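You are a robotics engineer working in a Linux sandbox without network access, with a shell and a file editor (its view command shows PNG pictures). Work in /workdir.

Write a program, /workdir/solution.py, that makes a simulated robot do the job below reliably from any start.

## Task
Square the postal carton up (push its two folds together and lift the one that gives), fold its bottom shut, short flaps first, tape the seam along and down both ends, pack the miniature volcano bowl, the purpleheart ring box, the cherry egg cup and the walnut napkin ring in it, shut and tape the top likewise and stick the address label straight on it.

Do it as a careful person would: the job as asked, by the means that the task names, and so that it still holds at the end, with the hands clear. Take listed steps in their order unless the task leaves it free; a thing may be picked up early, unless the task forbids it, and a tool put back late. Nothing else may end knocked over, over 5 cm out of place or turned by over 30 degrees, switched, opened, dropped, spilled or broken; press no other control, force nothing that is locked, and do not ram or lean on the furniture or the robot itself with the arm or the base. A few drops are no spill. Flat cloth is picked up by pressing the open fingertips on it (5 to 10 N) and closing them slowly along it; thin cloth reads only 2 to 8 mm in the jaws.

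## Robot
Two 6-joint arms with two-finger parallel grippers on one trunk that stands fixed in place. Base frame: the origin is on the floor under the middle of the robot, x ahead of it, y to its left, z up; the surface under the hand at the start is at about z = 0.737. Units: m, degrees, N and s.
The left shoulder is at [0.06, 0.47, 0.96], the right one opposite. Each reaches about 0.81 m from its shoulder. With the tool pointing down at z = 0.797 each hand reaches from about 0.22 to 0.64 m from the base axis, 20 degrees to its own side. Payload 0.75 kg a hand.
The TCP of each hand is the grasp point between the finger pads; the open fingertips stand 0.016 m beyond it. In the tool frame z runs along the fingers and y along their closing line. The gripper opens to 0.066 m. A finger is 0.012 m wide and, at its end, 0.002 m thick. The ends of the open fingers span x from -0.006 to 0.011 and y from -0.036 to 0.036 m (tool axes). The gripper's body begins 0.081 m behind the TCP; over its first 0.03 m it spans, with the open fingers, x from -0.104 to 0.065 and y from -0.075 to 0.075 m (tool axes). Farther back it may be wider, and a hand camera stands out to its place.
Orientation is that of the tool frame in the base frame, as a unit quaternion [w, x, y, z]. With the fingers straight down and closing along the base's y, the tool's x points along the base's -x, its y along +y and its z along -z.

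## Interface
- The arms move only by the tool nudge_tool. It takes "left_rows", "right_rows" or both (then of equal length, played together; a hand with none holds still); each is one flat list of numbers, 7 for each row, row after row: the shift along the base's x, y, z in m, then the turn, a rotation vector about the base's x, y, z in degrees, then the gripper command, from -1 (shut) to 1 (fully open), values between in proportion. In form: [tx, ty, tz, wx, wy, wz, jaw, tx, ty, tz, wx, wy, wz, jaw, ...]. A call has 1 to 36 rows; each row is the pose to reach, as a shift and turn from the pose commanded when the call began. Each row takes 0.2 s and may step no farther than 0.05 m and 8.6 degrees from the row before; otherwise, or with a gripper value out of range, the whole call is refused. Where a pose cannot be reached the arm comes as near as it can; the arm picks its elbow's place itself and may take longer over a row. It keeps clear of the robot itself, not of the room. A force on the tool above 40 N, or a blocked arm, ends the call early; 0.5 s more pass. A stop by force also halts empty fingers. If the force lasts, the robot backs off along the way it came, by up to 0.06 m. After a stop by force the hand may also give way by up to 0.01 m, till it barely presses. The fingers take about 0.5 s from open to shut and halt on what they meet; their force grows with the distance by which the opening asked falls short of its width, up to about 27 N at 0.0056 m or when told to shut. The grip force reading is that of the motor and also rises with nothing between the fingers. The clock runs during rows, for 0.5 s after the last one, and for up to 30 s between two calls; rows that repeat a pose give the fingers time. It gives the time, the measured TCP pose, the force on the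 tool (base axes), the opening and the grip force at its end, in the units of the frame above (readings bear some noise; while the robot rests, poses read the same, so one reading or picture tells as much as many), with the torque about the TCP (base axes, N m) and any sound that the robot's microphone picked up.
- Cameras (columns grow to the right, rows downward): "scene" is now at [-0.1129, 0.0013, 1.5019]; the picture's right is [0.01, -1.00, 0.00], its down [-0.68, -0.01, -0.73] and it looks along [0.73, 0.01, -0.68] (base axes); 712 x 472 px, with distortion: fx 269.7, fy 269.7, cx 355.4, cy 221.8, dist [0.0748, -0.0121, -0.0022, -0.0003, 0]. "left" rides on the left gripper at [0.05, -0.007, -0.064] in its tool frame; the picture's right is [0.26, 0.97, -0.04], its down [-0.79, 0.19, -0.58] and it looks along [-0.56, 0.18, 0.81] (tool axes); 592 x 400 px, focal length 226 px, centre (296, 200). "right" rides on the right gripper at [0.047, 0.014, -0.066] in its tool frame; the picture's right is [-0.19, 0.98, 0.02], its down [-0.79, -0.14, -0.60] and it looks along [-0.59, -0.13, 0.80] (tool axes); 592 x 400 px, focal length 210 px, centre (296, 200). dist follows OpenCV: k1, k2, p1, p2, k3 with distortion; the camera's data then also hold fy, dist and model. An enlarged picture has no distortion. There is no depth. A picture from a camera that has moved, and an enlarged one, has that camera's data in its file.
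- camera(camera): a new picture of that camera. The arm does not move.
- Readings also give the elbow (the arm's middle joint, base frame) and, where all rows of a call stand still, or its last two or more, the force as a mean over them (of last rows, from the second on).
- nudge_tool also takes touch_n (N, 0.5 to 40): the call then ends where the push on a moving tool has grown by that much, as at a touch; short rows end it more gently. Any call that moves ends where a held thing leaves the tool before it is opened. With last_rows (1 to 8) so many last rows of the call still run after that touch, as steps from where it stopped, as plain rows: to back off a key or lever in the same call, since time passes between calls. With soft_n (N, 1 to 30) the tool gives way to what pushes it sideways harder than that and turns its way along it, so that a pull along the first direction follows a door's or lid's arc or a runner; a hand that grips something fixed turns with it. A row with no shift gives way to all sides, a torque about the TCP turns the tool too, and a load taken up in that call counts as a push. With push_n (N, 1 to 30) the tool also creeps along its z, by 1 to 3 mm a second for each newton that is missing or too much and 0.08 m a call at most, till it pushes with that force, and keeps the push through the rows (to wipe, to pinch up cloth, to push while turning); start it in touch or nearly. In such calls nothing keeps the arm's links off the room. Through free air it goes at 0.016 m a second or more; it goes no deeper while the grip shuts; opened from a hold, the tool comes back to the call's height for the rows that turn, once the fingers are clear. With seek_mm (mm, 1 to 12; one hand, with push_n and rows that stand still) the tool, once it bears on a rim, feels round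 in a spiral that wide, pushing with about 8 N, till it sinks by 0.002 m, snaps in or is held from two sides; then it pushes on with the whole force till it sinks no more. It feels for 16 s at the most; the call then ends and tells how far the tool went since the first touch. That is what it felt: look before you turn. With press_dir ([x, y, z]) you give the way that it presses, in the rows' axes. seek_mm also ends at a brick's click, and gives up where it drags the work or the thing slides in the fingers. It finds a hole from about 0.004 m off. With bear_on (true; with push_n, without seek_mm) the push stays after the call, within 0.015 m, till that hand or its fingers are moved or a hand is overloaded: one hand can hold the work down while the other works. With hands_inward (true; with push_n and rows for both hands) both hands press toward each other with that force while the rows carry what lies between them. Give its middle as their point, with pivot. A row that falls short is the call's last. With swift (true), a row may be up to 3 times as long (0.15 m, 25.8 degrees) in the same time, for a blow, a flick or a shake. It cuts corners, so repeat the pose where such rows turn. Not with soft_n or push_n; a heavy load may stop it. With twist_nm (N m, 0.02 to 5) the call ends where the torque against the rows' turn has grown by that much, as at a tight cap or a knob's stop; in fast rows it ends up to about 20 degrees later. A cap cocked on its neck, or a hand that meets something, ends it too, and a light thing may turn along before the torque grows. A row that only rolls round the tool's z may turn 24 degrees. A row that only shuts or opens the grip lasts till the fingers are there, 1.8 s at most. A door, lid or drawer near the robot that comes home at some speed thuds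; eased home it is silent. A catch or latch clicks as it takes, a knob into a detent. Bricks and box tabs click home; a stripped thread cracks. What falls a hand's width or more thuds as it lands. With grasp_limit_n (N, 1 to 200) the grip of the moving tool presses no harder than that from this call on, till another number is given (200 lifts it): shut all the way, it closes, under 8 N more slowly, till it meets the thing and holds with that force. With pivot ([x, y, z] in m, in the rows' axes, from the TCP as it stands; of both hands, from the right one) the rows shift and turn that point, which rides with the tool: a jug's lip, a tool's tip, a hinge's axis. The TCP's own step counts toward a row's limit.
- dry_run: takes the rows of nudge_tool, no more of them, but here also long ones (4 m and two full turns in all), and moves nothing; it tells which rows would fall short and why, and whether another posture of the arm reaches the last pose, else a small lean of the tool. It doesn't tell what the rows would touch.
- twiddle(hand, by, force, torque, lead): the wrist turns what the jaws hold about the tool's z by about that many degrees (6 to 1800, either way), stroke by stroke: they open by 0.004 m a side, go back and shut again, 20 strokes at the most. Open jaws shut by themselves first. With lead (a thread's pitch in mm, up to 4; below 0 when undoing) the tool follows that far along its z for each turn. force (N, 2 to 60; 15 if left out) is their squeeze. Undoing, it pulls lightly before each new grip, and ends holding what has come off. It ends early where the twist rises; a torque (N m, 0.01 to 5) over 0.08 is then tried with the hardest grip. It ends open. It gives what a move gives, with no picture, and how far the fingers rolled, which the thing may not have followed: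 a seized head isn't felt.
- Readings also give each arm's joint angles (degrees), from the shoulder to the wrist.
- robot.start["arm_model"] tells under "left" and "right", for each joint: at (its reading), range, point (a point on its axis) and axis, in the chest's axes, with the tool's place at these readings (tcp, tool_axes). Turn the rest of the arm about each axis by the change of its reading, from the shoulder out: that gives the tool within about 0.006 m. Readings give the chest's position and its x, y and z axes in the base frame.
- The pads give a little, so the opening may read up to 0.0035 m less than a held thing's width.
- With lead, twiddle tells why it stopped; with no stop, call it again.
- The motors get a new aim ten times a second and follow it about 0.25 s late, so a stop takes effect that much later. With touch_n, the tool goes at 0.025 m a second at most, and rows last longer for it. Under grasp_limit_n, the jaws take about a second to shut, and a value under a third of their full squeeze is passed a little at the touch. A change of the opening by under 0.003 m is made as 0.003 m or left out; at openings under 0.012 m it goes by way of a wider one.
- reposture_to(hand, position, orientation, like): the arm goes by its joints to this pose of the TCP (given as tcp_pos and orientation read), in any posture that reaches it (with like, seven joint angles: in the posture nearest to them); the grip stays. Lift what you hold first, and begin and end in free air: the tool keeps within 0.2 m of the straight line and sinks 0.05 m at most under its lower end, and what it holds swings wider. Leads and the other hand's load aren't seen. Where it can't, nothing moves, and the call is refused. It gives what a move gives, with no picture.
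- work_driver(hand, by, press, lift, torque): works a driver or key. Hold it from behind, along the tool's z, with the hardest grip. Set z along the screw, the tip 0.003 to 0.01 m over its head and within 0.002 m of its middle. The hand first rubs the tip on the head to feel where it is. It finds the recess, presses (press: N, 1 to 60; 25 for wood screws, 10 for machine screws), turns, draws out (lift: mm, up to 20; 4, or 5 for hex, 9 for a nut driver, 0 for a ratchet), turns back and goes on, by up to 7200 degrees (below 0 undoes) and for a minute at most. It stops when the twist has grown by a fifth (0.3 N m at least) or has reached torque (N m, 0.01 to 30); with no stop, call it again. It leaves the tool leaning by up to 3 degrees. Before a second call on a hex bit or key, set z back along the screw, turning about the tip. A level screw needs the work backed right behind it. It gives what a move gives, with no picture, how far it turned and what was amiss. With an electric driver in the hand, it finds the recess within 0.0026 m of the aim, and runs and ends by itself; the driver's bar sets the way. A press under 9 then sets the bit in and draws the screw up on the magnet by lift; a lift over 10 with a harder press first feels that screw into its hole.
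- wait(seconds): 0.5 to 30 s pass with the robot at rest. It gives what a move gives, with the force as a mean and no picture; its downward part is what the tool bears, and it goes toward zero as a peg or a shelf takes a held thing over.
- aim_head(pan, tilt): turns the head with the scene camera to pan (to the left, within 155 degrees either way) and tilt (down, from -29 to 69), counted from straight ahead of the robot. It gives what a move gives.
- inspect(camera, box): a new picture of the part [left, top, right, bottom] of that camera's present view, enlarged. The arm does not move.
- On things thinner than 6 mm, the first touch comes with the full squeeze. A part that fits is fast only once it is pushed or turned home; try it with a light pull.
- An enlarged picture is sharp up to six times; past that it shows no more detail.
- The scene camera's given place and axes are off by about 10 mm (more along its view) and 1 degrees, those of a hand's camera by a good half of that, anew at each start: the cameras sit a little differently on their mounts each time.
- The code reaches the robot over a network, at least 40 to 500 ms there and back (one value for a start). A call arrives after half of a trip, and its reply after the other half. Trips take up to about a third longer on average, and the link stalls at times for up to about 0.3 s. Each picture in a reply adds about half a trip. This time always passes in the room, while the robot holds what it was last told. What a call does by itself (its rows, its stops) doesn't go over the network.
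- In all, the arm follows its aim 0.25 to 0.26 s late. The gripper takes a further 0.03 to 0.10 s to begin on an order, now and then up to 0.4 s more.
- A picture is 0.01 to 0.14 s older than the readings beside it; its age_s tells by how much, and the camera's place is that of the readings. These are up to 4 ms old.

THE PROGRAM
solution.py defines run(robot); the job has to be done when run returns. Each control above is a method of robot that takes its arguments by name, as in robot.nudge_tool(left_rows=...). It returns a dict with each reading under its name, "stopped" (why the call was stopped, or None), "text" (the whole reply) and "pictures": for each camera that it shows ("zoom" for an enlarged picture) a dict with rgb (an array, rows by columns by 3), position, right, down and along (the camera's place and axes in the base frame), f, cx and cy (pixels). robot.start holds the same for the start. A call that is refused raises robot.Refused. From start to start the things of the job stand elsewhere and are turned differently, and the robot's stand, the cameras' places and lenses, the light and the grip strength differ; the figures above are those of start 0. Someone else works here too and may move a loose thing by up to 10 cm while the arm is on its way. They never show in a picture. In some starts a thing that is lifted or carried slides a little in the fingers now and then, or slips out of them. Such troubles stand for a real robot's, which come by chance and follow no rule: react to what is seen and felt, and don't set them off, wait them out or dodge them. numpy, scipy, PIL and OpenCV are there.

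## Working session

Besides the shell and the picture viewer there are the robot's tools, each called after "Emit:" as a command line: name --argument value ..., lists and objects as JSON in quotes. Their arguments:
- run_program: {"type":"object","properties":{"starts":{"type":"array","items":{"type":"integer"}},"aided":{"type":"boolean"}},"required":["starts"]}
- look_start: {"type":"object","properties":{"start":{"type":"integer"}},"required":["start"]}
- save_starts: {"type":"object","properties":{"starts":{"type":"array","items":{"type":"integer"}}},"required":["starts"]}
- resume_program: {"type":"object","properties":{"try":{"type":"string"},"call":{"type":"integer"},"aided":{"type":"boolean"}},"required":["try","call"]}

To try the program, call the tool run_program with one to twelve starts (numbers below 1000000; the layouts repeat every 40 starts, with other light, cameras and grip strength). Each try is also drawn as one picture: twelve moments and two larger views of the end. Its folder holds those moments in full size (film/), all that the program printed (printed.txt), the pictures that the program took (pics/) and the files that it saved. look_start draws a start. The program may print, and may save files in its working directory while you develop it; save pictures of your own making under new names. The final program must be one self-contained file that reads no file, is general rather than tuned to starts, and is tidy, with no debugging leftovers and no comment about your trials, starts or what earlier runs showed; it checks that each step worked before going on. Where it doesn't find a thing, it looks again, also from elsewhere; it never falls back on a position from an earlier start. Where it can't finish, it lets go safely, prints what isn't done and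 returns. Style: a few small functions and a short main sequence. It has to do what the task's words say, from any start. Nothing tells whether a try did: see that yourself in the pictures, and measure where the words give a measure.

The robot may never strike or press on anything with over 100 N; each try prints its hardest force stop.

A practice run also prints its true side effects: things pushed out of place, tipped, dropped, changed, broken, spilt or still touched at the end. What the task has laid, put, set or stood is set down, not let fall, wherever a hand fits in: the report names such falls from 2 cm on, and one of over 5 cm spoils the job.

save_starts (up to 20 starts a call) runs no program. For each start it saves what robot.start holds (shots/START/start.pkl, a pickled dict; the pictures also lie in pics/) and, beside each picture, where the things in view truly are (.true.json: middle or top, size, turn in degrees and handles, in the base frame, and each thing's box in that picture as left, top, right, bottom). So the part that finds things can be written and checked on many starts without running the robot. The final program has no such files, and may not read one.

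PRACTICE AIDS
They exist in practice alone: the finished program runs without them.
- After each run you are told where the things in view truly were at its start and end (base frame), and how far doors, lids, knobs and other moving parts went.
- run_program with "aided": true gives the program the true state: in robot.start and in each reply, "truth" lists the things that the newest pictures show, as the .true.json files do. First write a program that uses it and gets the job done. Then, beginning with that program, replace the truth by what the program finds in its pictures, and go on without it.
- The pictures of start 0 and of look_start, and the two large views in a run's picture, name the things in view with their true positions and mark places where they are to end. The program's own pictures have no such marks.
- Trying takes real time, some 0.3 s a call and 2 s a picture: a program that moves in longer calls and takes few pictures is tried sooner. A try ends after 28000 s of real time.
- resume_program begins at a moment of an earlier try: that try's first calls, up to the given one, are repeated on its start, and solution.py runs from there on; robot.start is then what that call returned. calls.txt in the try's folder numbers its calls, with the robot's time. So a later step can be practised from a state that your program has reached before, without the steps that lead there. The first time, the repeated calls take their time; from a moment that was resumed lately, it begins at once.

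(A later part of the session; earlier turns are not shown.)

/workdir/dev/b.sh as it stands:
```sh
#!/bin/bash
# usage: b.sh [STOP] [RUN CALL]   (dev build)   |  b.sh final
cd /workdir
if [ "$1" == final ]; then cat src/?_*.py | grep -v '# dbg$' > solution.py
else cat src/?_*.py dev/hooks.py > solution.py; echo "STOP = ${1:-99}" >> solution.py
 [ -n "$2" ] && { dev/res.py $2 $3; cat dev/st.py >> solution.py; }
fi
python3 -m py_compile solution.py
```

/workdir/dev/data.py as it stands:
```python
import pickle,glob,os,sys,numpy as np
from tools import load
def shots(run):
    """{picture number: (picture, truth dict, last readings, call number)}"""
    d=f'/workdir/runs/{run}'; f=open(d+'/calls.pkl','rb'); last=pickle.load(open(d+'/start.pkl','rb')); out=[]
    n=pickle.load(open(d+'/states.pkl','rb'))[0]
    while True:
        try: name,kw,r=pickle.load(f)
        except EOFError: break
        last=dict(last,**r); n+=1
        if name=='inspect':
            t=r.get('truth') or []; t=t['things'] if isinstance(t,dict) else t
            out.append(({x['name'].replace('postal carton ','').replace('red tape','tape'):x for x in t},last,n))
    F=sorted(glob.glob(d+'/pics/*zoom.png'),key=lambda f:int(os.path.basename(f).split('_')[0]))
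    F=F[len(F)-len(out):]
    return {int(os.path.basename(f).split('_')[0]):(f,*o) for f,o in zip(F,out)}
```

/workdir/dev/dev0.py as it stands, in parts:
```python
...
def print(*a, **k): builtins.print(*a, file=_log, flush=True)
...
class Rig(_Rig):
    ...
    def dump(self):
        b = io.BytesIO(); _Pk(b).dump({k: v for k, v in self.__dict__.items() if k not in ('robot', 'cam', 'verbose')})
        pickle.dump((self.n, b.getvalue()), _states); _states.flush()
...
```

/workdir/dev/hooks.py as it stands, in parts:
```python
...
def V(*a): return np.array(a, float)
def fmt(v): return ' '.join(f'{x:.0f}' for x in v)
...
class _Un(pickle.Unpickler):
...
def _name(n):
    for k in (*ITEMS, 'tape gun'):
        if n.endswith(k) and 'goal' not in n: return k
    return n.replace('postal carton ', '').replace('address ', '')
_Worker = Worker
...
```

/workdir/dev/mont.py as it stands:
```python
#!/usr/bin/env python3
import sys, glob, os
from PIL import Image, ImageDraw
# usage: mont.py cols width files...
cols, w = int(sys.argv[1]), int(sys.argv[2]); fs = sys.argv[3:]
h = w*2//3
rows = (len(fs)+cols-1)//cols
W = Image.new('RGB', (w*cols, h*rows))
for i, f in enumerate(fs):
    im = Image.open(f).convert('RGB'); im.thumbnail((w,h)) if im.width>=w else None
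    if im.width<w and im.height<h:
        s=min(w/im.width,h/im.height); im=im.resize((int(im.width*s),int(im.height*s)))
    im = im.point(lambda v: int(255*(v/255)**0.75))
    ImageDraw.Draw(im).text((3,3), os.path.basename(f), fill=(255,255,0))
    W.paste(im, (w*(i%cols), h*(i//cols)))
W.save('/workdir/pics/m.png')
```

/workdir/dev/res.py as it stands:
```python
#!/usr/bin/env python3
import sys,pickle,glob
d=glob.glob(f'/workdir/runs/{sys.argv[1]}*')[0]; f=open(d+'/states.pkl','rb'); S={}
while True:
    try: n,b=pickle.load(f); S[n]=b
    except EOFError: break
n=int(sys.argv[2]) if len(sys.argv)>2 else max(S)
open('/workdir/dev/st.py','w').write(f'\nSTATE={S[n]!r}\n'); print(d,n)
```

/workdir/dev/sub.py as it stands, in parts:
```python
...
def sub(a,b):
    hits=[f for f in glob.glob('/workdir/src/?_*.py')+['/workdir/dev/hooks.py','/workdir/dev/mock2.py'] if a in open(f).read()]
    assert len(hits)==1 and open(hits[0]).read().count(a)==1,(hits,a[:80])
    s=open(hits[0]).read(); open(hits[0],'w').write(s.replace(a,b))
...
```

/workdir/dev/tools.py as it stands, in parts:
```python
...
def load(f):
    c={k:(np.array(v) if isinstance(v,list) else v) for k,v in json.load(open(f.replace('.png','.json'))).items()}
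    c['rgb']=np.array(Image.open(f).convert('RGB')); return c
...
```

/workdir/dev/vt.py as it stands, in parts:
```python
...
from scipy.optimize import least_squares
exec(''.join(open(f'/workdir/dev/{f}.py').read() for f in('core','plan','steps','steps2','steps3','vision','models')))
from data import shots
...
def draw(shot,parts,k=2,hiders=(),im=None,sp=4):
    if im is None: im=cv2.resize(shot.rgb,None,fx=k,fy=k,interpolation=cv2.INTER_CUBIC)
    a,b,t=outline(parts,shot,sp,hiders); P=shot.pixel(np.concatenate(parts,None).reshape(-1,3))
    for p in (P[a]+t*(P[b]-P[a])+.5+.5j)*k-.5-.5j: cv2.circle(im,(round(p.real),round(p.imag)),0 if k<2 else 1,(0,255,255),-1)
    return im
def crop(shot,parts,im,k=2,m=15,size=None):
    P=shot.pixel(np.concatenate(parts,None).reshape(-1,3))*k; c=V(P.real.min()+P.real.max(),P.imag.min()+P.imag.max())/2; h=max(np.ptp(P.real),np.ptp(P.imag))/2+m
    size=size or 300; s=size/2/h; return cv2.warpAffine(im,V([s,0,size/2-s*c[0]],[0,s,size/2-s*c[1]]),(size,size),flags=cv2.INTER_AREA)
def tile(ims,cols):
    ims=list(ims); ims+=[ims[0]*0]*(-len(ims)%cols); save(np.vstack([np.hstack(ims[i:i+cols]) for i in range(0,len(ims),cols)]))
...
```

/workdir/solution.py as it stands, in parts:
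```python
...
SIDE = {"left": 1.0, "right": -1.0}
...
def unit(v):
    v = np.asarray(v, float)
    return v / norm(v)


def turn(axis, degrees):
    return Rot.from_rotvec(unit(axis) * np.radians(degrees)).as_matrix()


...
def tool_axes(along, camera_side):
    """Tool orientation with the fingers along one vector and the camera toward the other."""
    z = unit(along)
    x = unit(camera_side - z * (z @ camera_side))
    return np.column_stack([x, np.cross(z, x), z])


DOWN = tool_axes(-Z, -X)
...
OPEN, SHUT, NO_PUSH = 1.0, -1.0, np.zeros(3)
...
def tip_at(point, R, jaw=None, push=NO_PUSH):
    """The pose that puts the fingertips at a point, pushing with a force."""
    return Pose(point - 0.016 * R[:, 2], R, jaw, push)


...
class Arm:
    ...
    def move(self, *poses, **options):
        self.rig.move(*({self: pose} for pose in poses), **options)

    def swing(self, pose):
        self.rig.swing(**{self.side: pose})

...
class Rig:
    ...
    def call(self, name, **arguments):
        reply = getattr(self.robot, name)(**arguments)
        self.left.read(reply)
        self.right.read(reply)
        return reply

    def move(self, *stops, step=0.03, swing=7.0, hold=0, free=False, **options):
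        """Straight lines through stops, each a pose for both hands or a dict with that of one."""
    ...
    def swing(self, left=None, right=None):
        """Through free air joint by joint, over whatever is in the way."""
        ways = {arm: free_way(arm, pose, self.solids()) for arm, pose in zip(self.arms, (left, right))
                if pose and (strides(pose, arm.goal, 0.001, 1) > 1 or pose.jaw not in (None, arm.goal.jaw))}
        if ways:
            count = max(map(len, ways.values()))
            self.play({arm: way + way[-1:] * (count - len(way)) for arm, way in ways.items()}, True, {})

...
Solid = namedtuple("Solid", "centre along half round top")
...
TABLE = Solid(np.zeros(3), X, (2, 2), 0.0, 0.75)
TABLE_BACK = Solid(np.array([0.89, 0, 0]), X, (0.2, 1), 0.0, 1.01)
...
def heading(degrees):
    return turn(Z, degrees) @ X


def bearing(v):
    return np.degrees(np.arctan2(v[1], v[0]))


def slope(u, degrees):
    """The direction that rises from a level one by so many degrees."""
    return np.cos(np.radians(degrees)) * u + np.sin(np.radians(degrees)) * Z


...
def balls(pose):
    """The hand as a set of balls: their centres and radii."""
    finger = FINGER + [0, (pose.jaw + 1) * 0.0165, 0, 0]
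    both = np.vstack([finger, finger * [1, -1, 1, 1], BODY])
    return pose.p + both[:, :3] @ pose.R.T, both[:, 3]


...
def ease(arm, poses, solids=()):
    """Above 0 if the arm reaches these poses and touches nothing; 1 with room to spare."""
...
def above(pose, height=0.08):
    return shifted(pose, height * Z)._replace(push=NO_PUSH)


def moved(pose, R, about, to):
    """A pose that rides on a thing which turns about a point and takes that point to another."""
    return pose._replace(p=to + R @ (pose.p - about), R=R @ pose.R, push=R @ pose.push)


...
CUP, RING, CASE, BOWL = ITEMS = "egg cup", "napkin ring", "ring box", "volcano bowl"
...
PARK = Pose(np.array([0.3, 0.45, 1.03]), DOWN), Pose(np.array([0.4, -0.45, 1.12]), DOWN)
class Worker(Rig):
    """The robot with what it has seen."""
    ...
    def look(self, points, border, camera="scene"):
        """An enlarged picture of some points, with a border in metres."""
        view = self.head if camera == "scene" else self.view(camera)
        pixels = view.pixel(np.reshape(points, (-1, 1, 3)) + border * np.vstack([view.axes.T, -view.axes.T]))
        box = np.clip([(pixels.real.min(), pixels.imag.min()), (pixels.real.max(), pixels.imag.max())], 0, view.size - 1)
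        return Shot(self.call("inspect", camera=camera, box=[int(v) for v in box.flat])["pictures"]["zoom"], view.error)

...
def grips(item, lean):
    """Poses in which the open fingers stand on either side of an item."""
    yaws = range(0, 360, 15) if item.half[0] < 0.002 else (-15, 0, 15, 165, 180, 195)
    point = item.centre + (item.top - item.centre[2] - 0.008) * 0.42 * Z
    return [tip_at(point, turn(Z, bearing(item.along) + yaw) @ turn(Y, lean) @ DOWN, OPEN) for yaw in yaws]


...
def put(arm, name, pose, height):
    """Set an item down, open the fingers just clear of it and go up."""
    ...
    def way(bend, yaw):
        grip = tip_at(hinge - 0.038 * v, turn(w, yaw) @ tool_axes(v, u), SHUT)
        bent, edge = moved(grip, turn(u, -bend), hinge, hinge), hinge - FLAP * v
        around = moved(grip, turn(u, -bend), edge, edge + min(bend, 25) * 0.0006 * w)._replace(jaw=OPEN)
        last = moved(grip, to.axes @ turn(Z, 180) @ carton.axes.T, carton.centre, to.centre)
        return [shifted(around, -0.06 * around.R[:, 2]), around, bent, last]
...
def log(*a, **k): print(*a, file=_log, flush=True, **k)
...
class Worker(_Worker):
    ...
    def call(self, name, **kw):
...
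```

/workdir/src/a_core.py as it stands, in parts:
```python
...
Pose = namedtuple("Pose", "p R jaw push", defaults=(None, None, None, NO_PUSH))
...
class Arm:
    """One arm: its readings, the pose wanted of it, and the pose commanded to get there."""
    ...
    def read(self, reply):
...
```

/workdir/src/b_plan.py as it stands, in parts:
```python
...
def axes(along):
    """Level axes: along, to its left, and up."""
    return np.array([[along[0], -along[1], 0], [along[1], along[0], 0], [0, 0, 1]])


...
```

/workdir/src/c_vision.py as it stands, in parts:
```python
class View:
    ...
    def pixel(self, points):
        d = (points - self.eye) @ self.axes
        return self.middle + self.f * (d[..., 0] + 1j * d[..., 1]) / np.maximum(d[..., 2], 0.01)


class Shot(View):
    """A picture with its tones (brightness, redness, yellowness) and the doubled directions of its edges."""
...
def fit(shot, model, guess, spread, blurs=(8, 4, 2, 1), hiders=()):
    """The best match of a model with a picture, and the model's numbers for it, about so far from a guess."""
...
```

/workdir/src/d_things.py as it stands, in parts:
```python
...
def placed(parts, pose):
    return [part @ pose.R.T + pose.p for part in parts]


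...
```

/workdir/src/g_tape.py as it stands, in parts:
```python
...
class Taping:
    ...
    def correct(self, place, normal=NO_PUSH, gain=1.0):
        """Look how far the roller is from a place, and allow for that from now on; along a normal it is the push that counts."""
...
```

```bash
cd /workdir; for s in 0 3 9 23; do echo "#### $s"; head -32 runs/079_start$s/log.txt | cut -c1-150 | head -$([ $s == 0 -o $s == 3 ] && echo 11 || echo 17); done; dev/mont.py 4 350 $(ls runs/079_start9/pics/*zoom.png | sort -V | head -16 | sed -n '2~2p')
```

```text
#### 0
calib -1 12 10 -22 5 4 | 2 -2 -3 -0 33 -3 20 -1 -0 1 0 1 4 -3 -0 -2
  search carton 0.00 0.00
  39 carton 0.35 460 -192 -94 2 0 0 0 0 | e ? yaw -94 tilt 0 a -1 
  55 carton 0.34 461 -192 -94 2 0 0 0 0 | e ? yaw -94 tilt 0 a -1 
  search tape gun 0.00 0.00
  57 tape gun 0.57 455 -461 6 | e 4 -12 yaw 5
  search label feeder 0.00 0.00
  59 label feeder 0.62 609 51 8 | e 3 -2 yaw -82
  search screw rack 0.00 0.00
  61 screw rack 0.42 510 219 -23 | e 1 -0 yaw -113
  search egg cup 0.00 0.00
#### 3
calib 10 -8 -7 -14 -3 19 | -3 0 -0 1 -2 27 1 -1 -1 0 2 3 -6 4 -7 -1
  search carton 0.00 0.00
  39 carton 0.60 455 -252 -73 3 -0 -0 0 -0 | e 9 -2 yaw -74 tilt 0 a 2 
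  53 carton 0.60 453 -251 -73 3 -0 -0 0 -0 | e 7 -1 yaw -74 tilt 0 a 2 
  search tape gun 0.00 0.00
  55 tape gun 0.85 397 -529 12 | e 13 -3 yaw 11
  search label feeder 0.00 0.00
  57 label feeder 0.90 576 14 1 | e 6 0 yaw -90
  search screw rack 0.00 0.00
  59 screw rack 0.57 460 206 -7
  search egg cup 0.00 0.00
#### 9
calib -11 75 32 -58 -2 -89 | 1 -18 -10 -1 7 2 15 -3 -0 -1 -6 -2 -3 2 8 11
  search carton 0.00 0.00
  39 carton 0.35 412 -187 -100 3 0 -0 0 0 | e ? yaw -97 tilt 0 a -1 
  54 carton 0.35 411 -187 -100 3 0 -0 0 0 | e ? yaw -97 tilt 0 a -1 
  search tape gun 0.00 0.00
  56 tape gun 0.42 469 -478 9 | e -7 -56 yaw 10
  search label feeder 0.00 0.00
  58 label feeder 0.45 567 70 -5 | e 13 -29 yaw -90
  search screw rack 0.00 0.00
  60 screw rack 0.55 488 286 -20 | e 18 -25 yaw -105
  search egg cup 0.00 0.00
  62 egg cup 0.43 461 158 -15 | e 175 131 yaw -4
  search napkin ring 0.00 0.00
  64 napkin ring 0.75 378 45 19 | e 6 -16 yaw 10
  search ring box 0.00 0.00
  66 ring box 0.48 290 19 15 | e -164 -163 yaw -179
  search volcano bowl 0.00 0.00
#### 23
calib 3 8 -7 -3 0 1 | 2 -2 -3 -0 36 -5 2 -0 -2 -0 -1 -1 -11 3 2 3
  search carton 0.00 0.00
  39 carton 0.40 457 -166 -93 3 -0 -0 -0 0 | e ? yaw -92 tilt 0 a -1 
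  53 carton 0.41 455 -165 -93 3 0 0 -0 -0 | e ? yaw -92 tilt 0 a -1 
  search tape gun 0.00 0.00
  55 tape gun 0.68 530 -451 2
  search label feeder 0.00 0.00
  57 label feeder 0.75 559 129 7 | e -1 -3 yaw -82
  search screw rack 0.00 0.00
  59 screw rack 0.45 458 313 -14 | e -1 -0 yaw -103
  search egg cup 0.00 0.00
  search napkin ring 0.00 0.00
  63 napkin ring 0.78 432 102 8 | e -4 -2 yaw -62
  search ring box 0.00 0.00
  search volcano bowl 0.00 0.00
table e -1.1
== 0 square_up #0 call 67 t 65 cpu 17
```

View /workdir/pics/m.png

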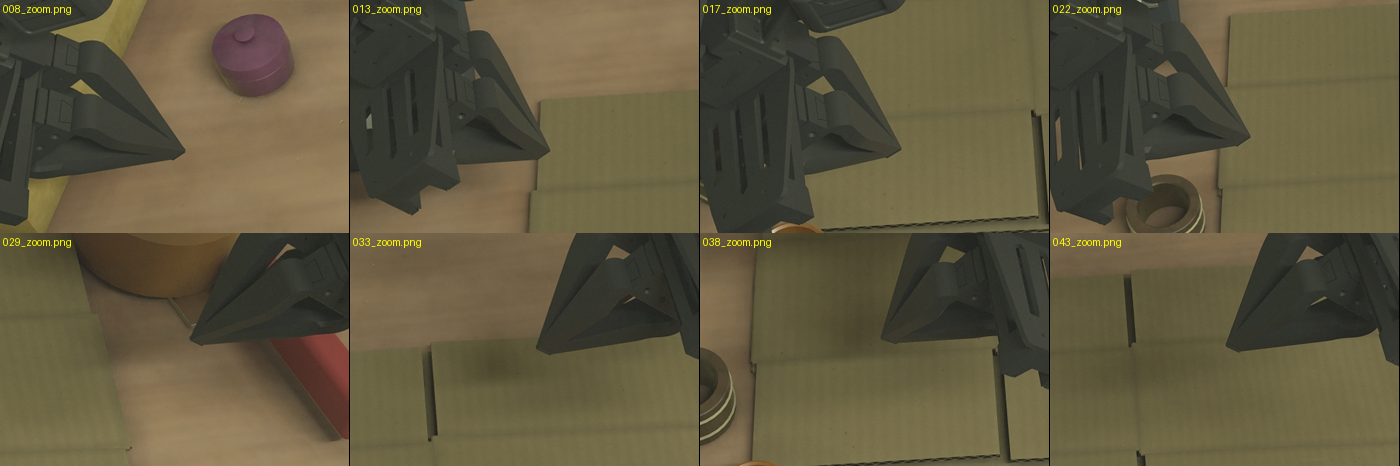

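```bash
cd /workdir/dev && sed -i "s/    n=pickle.load(open(d+'\/states.pkl','rb'))\[0\]/    n=last['n'] if 'n' in last else pickle.load(open(d+'\/states.pkl','rb'))[0]/" data.py && cat > vs.py <<'E'
import os,glob,sys
sys.path.insert(0,'/workdir/dev'); os.makedirs('/tmp/vs',exist_ok=True); os.chdir('/tmp/vs')
exec(''.join(open(f).read() for f in sorted(glob.glob('/workdir/src/?_*.py'))+['/workdir/dev/hooks.py']))
from data import shots as _shots
from tools import load,save
def shots(run): return {k:(F,{_name(t['name']):t for t in tr.values()},r,n) for k,(F,tr,r,n) in _shots(run).items()}
def at_call(run): return {v[3]:v for v in shots(run).values()}
src=open('/workdir/dev/vt.py').read(); exec(src[src.index('def fmt'):src.index('N={')])
def arm_of(side,r): return Arm(side,types.SimpleNamespace(robot=types.SimpleNamespace(start=r)))
def state(run,n=10**9):
    global _G
    f=open(f'/workdir/runs/{run}/states.pkl','rb'); S={}
    while True:
        try: k,b=pickle.load(f); S[k]=b
        except EOFError: break
    _G=g=_Worker.__new__(_Worker); g.__dict__.update(_Un(io.BytesIO(S[max([k for k in S if k<=n] or [min(S)])])).load()); return g
E
cat > t7.py <<'E'
from vs import *
D=[]
for s in (0,3,9,23):
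    for i,(F,tr,r,n) in enumerate(list(shots(f'079_start{s}').values())[1:16:2]):
        D.append((Shot(load(F),np.zeros(6)),arm_of('left' if i<4 else 'right',r)))
def wedge(a,b,c,d,e,f): return [V([(-a,-c,16),(b,-c,16),(b,c,16),(-a,c,16)],[(-d,-f,-30),(e,-f,-30),(e,f,-30),(-d,f,-30)])[::-1]/1000]
P=[];ims=[]
for sh,a in D:
    m=lambda u,v,*w:placed(wedge(*(w or (5,5,2,19,19,21.5))),Pose(a.p+sh.axes@(u,v,0),a.R))
    q,p=fit(sh,m,(0,0),(.012,.012),(24,12,6,3,1))
    q2,p2=fit(sh,m,(*p,5,5,2,19,19,21.5),(.0003,.0003,.7,.7,.5,2,2,2),(4,2,1)); P.append(p2); print(f'{q:.2f} {q2:.2f}',fmt(p*1000),end=' | ')
    ims.append(crop(sh,m(*p2),draw(sh,m(*p2)),size=300))
print(np.median(P,0),np.std(P,0)); tile(ims[16:24:2],4)
E
OMP_NUM_THREADS=1 python3 t7.py
```

```text
0.18 0.21 -28 1 | 0.17 0.31 0 -1 | 0.14 0.24 22 22 | 0.21 0.37 1 0 | 0.13 0.20 29 4 | 0.16 0.33 2 6 | 0.20 0.20 -8 33 | 0.22 0.35 2 5 | 0.15 0.33 -20 4 | 0.27 0.31 -13 0 | 0.28 0.41 -12 6 | 0.21 0.33 -15 0 | 0.19 0.36 14 14 | 0.20 0.27 34 5 | 0.21 0.36 1 11 | 0.19 0.28 38 0 | 0.34 0.37 -17 18 | 0.28 0.41 9 15 | 0.30 0.46 6 14 | 0.33 0.41 8 11 | 0.22 0.24 34 -5 | 0.23 0.26 28 -7 | 0.22 0.32 16 -5 | 0.22 0.26 25 -6 | 0.24 0.27 -26 2 | 0.31 0.40 6 -4 | 0.32 0.42 6 -2 | 0.32 0.41 4 -3 | 0.32 0.37 20 -4 | 0.21 0.23 38 -11 | 0.20 0.20 -4 32 | 0.22 0.24 37 -10 | [ 0.0055  0.0012  4.9193  5.2351  2.0182 19.5256 18.3023 21.6205] [0.0188 0.0106 1.0399 0.597  0.7331 2.2564 3.0319 2.0163]
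```

View /workdir/pics/m.png

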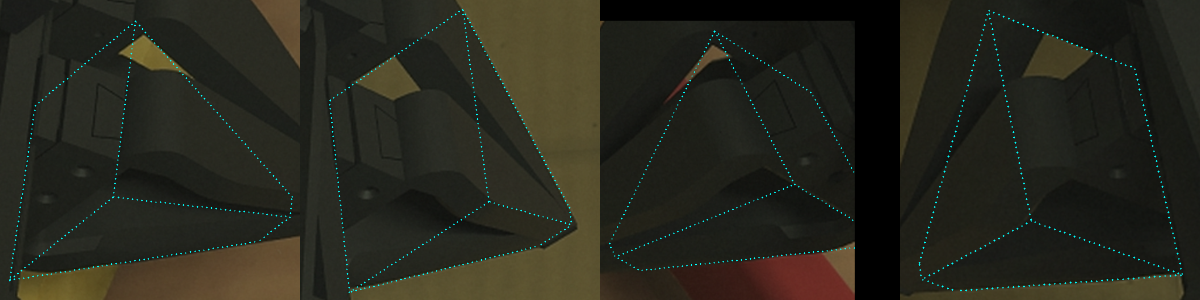

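```bash
cd /workdir/dev && cat > t7.py <<'E'
from vs import *
ims=[]
for s in (0,3,9,23):
    S=list(shots(f'079_start{s}').values()); sights=[]
    for i in range(8):
        before,shot=(Shot(load(S[2*i+k][0]),np.zeros(6)) for k in(0,1)); arm=arm_of('left' if i<4 else 'right',S[2*i+1][2])
        change=shot.tone-before.tone
        finger=np.median(shot.tone[change[...,0]<np.percentile(change[...,0],3)],0)
        changed=cv2.morphologyEx(np.uint8(norm(change,axis=-1)>np.maximum(.25,norm(shot.tone-finger,axis=-1))),cv2.MORPH_OPEN,np.ones((5,5)))
        rows,columns=np.nonzero(changed); pixels=columns+1j*rows
        ahead=(pixels/(shot.pixel(arm.tip)-shot.pixel(arm.p))).real; p=pixels[ahead>ahead.max()-.2].mean()
        sights.append((shot,p,arm.tip-.001*arm.R[:,2]))
        im=(shot.rgb*1.5).clip(0,255).astype(np.uint8); im[changed>0,2]=160; cv2.circle(im,(int(p.real),int(p.imag)),4,(255,0,0),-1); ims.append(cv2.getRectSubPix(im,(170,170),(p.real,p.imag)))
    def misses(error):
        d = np.array([(shot.correct(error).pixel(tip) - pixel) / shot.f for shot, pixel, tip in sights])
        return np.r_[d.real / 0.003, d.imag / 0.003, error / 0.02]
    e=least_squares(misses, np.zeros(6), loss="soft_l1", x_scale=0.01).x; print(s,fmt(e*1000),'|',fmt(misses(e)[:16]*2.3),fmt(pickle.load(open('/workdir/dev/cams.pkl','rb')).get(s,[e*0])[0]*1000))
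tile(ims[:8]+ims[16:24],8)
E
OMP_NUM_THREADS=1 python3 t7.py; cd ..; tail -n +18 runs/079_start23/log.txt | cut -c1-170 | head -24;  tail -n 32 runs/079_start3/log.txt | cut -c1-170
```

```text
0 1 2 -1 -15 -3 18 | -0 0 -2 -1 -1 1 3 1 -0 2 2 1 -0 -1 -3 -1 7 4 -2 -12 6 10
3 0 -6 -15 -21 -23 24 | -3 1 -0 2 -2 4 1 -2 -1 3 3 3 -1 -4 -4 0 0 -0 -0 -0 -0 0
9 1 -2 4 31 -9 -25 | 3 -4 -1 -5 1 -2 3 5 0 -5 -6 -3 -1 6 12 7 -4 -1 5 7 -8 2
23 8 -5 -18 15 -3 7 | 0 -0 -1 -1 -1 -1 4 2 -0 -1 -1 -1 -1 1 2 1 8 3 -24 2 -10 8
  place 455 -165 -93 -> 360 -220 -90 bench 400 -125 745
  69 carton 0.39 454 -165 -93 3 0 -0 -0 -0 | e -8 -4 yaw -92 tilt 0 a 2 
  74 carton 0.41 373 -212 -92 3 0 0 -0 -0 | e ? yaw -92 tilt 0 a -1 
  place 373 -212 -92 -> 373 -212 -92 bench 400 -125 745
  shift ring box left 366 109 745 -> 300 120 745 0 -19 -18 -17 -16 -16 ease 100 100 -1.00
  80 grip: 368 109 767 yaw -79 tilt 0 z 1 43 tip 365 110 9 | l -1 1 -3 F -1 2 4 g 43
  85 put: 302 119 769 yaw -79 tilt 0 z 3 45 tip 299 120 11 | l -1 0 -1 F 1 -1 1 g 43
  91 carton 0.38 373 -212 -92 3 0 0 -0 -0 | e -8 -4 yaw -92 tilt 0 a 2 
  108 up -2 2 force 27 span 0.351: 389 -130 748 yaw -93 tilt 0 a 8  | l 7 3 1 F -3 23 5 g 66 | r -1 8 0 F -2 -23 -1 g 43
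  110 span 0.354: 385 -133 749 yaw -93 tilt 0 a 39  | l 5 3 0 F -7 11 4 g 66 | r -1 3 -1 F -1 -4 -3 g 43
  112 square: 384 -129 752 yaw -94 tilt 2 a 90  | l 8 3 3 F 2 5 2 g 66 | r 2 1 3 F -2 -6 16 g 42
  116 over: 382 101 748 yaw -90 tilt 0 a 34  | l 3 -1 -0 F 3 -2 -2 g 66 | r -3 -5 -12 F -3 -7 1 g 43
  search carton 0.20 0.41
  122 carton 0.44 377 36 -90 35 -0 0 -0 -0 | e ? yaw -90 tilt 0 a -1 
== 0 square_up #1 call 122 t 172 cpu 49
  124 carton 0.42 377 37 -90 35 -0 0 0 -0 | e -6 -2 yaw -90 tilt 0 a 34 
  ! 127 stopped in row 5 (left hand): the force on the tool passed its limit at 40 N (the readings are from after the stop)
  130 FAILED a move was cut short @973: 383 97 748 yaw -90 tilt 0 a 35  | l 0 0 0 F -1 2 8 g 65 | r -0 -0 0 F -1 -2 -0 g 43
  136 carton 0.44 377 34 -90 36 0 -0 -0 -0 | e ? yaw -90 tilt 0 a -1 
== 0 square_up #2 call 136 t 218 cpu 52
  138 carton 0.42 376 34 -90 36 -0 -0 -0 -0 | e -7 -2 yaw -90 tilt 0 a 35 
  ! 140 stopped in row 1 (left hand): the force on the tool passed its limit at 40 N (the readings are from after the stop)
  142 FAILED a move was cut short @973: 383 95 748 yaw -90 tilt 0 a 35  | l 1 0 -1 F -0 -0 3 g 62 | r -2 0 1 F -1 -2 -0 g 43
  148 carton 0.44 377 31 -90 36 -0 0 -0 -0 | e ? yaw -90 tilt 0 a -1 
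== 0 square_up #2 call 111 t 147 cpu 24
  place 453 -251 -73 -> 360 -240 -90 bench 400 -125 744
  113 carton 0.51 453 -251 -73 3 -0 -0 0 -0 | e 7 -1 yaw -74 tilt 0 a 2 
  118 carton 0.60 378 -249 -85 3 0 -0 0 -0 | e 7 -2 yaw -85 tilt 0 a 2 
  place 378 -249 -85 -> 360 -240 -90 bench 400 -125 744
  120 carton 0.51 378 -248 -85 3 0 -0 0 -0 | e 7 -1 yaw -85 tilt 0 a 2 
  125 carton 0.60 369 -245 -87 3 -0 -0 0 -0 | e 8 -2 yaw -88 tilt 0 a 2 
  place 369 -245 -87 -> 360 -240 -90 bench 400 -125 744
  127 carton 0.52 369 -245 -87 3 -0 -0 0 -0 | e 8 -2 yaw -88 tilt 0 a 2 
  132 carton 0.60 365 -245 -88 3 -0 -0 0 -0 | e 8 -2 yaw -89 tilt 0 a 2 
  134 carton 0.54 365 -245 -88 3 -0 -0 0 -0 | e 8 -2 yaw -89 tilt 0 a 2 
  153 up -2 -2 force 27 span 0.351: 355 -158 744 yaw -88 tilt 0 a 8  | l 3 0 5 F -5 23 6 g 66 | r 0 8 0 F 3 -23 -1 g 43
  155 span 0.350: 353 -162 752 yaw -86 tilt 4 a 30  | l -4 -2 4 F -9 9 6 g 65 | r 0 2 -0 F -0 -6 -2 g 43
  157 square: 358 -165 747 yaw -85 tilt 2 a 91  | l 6 2 4 F -0 4 3 g 65 | r -1 1 -5 F -3 -6 6 g 43
  161 over: 359 -173 744 yaw -84 tilt 0 a 135  | l -1 2 -1 F 3 -4 -2 g 66 | r 10 -10 10 F -2 -10 24 g 43
  165 carton 0.55 366 -173 -84 92 -0 0 0 0 | e 8 -2 yaw -84 tilt 0 a 92 
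== 1 stand #0 call 165 t 262 cpu 38
  stand ease 0.91
  search carton 0.43 0.61
  170 carton 0.54 366 -173 -84 92 -0 0 -0 0 | e 8 -2 yaw -84 tilt 0 a 92 
  175 pinch: 353 -175 754 yaw -84 tilt 5 a 89 bb-7 | r -0 -2 -2 F 1 1 -3 g 3
  177 hang: 419 -61 872 yaw 166 tilt 88 a 80  | r 1 -2 -3 F 2 1 2 g 3
  181 carton 0.50 396 -129 -13 100 -0 -2 2 0 | e 9 -2 yaw 166 tilt 90 a 80 
== 2 fold_short_flaps #0 call 181 t 301 cpu 46
  ! 184 stopped in row 28 (right hand): the held thing left the tool
  188 short: 423 -60 870 yaw 162 tilt 90 a 86 bl158 br157 | l 1 1 2 F -1 2 -1 g 25 | r 0 -0 1 F -2 -1 -2 g 24
  192 carton 0.62 408 -134 -19 92 -2 104 -1 103 | e 9 -1 yaw 161 tilt 90 a 87 bl104
== 3 fold_long_flaps #0 call 192 t 333 cpu 49
  198 long: 433 -59 869 yaw 159 tilt 90 a 88 bb90 bf90 bl95 br94 tb3 | l -1 -4 9 F -0 -2 15 g 66 | r 3 6 13 F 1 2 20 g 66
  201 carton 0.61 413 -131 -20 91 52 110 54 93 | e 9 -2 yaw 159 tilt 90 a 88 bb53 bl95
== 4 run #0 call 201 t 361 cpu 50
DONE
```

View /workdir/pics/m.png

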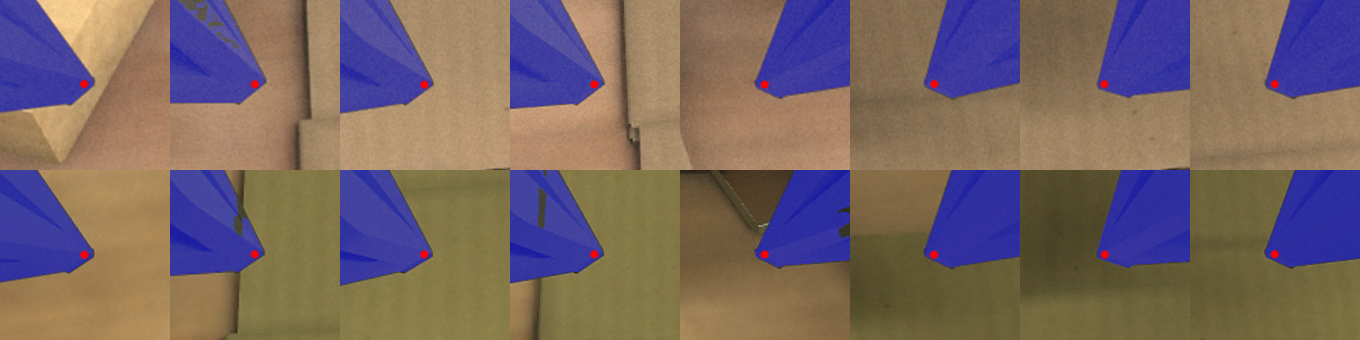

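```bash
cd /workdir && cat > dev/x1.py <<'E'

def rand_poses(g, arm, n, seed, jaw, visible):
    rng = np.random.default_rng(seed); out = []
    lo, hi = ((.28, -.12, .88), (.52, .25, .97)) if arm.side == 'left' else ((.28, -.42, .88), (.52, .1, .97))
    while len(out) < n:
        p = rng.uniform(lo, hi); d = slope(heading(bearing(p - (.06, .47 * SIDE[arm.side], 0)) + rng.uniform(-75, 75)), -rng.uniform(10, 100))
        P = tip_at(p, turn(d, rng.uniform(-110, 110)) @ tool_axes(d, -Z - .5 * X), jaw)
        if ease(arm, [P], [TABLE._replace(top=.855), TABLE_BACK]) < .6: continue
        if visible:
            ok = norm(np.cross(d, unit(g.head.eye - p))) > .6
            for s in (1, -1):
                t = p + s * .033 * P.R[:, 1]; c, r = balls(P); far = norm(c - t, axis=1) > .06; ray = unit(g.head.eye - t)
                ok &= (norm(np.cross(c - t, ray), axis=1) - r)[far].min() > .022
            if not ok: continue
        out.append(P)
    order = [out.pop(0)]
    while out: order.append(out.pop(int(np.argmin([norm(o.R - order[-1].R) + 3 * norm(o.p - order[-1].p) for o in out]))))
    return order
def run(robot):
    g = Worker(robot); D = dict(tips=[], held=[])
    try:
        g.swing(*PARK)
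        P = {a: rand_poses(g, a, 12, 1, OPEN, True) for a in g.arms}
        g.look(V(.45, -.15, .74), .25); g.look(V(.42, .15, .74), .18); g.look(V(.5, -.42, .74), .16); pickle.dump(g.truth, open('truth.pkl', 'wb'))
        T = g.table = g.truth['postal carton']['foot_top_z'][0]
        for a in g.arms:
            B = [(g.look(p.p, .065), g.n)[1] for p in P[a]]
            for p, b in zip(P[a], B): a.swing(p); g.look(p.p, .065); D['tips'].append((a.side, b, g.n, a.way.copy()))
            g.swing(*PARK)
        for a in g.arms:
            g.look(V(.4, .12, .74), .2); c = V(*g.truth[CASE]['centre'][:2], T); item = Solid(c, X, (0, 0), .023, T + .04)
            others = [Solid(V(*g.truth[n]['centre']), X, (0, 0), .027, T + .04) for n in ITEMS if n != CASE]
            grip = max(grips(item, -15 if a is g.left else -25), key=lambda p: ease(a, [p, above(p)], others) - norm(p.R - DOWN) / 20)
            a.swing(above(grip, .14)); a.move(above(grip, .045), free=True); a.move(grip, grip._replace(jaw=SHUT), step=.012, hold=3, grasp_limit_n=20); a.move(above(a.goal, .15))
            for p in rand_poses(g, a, 36, 2, SHUT, False):
                a.swing(p); g.call('camera', camera=a.side); t = g.truth[CASE]
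                if t['n'] == g.n: D['held'].append((a.side, a.p, a.R, a.q, a.way.copy(), dict(t), a.gap))
            place = moved(grip, np.eye(3), c, V(.4, -.06, T + .014)) if a is g.left else above(grip, .014)
            a.swing(above(place, .14)._replace(jaw=SHUT)); put(a, CASE, place, .1); g.swing(*PARK); T += .012
    except Exception: log(traceback.format_exc()[-400:])
    pickle.dump(D, open('D.pkl', 'wb'))
E
dev/b.sh; cat dev/x1.py >> solution.py; python3 -m py_compile solution.py
```

```text
(no output)
```

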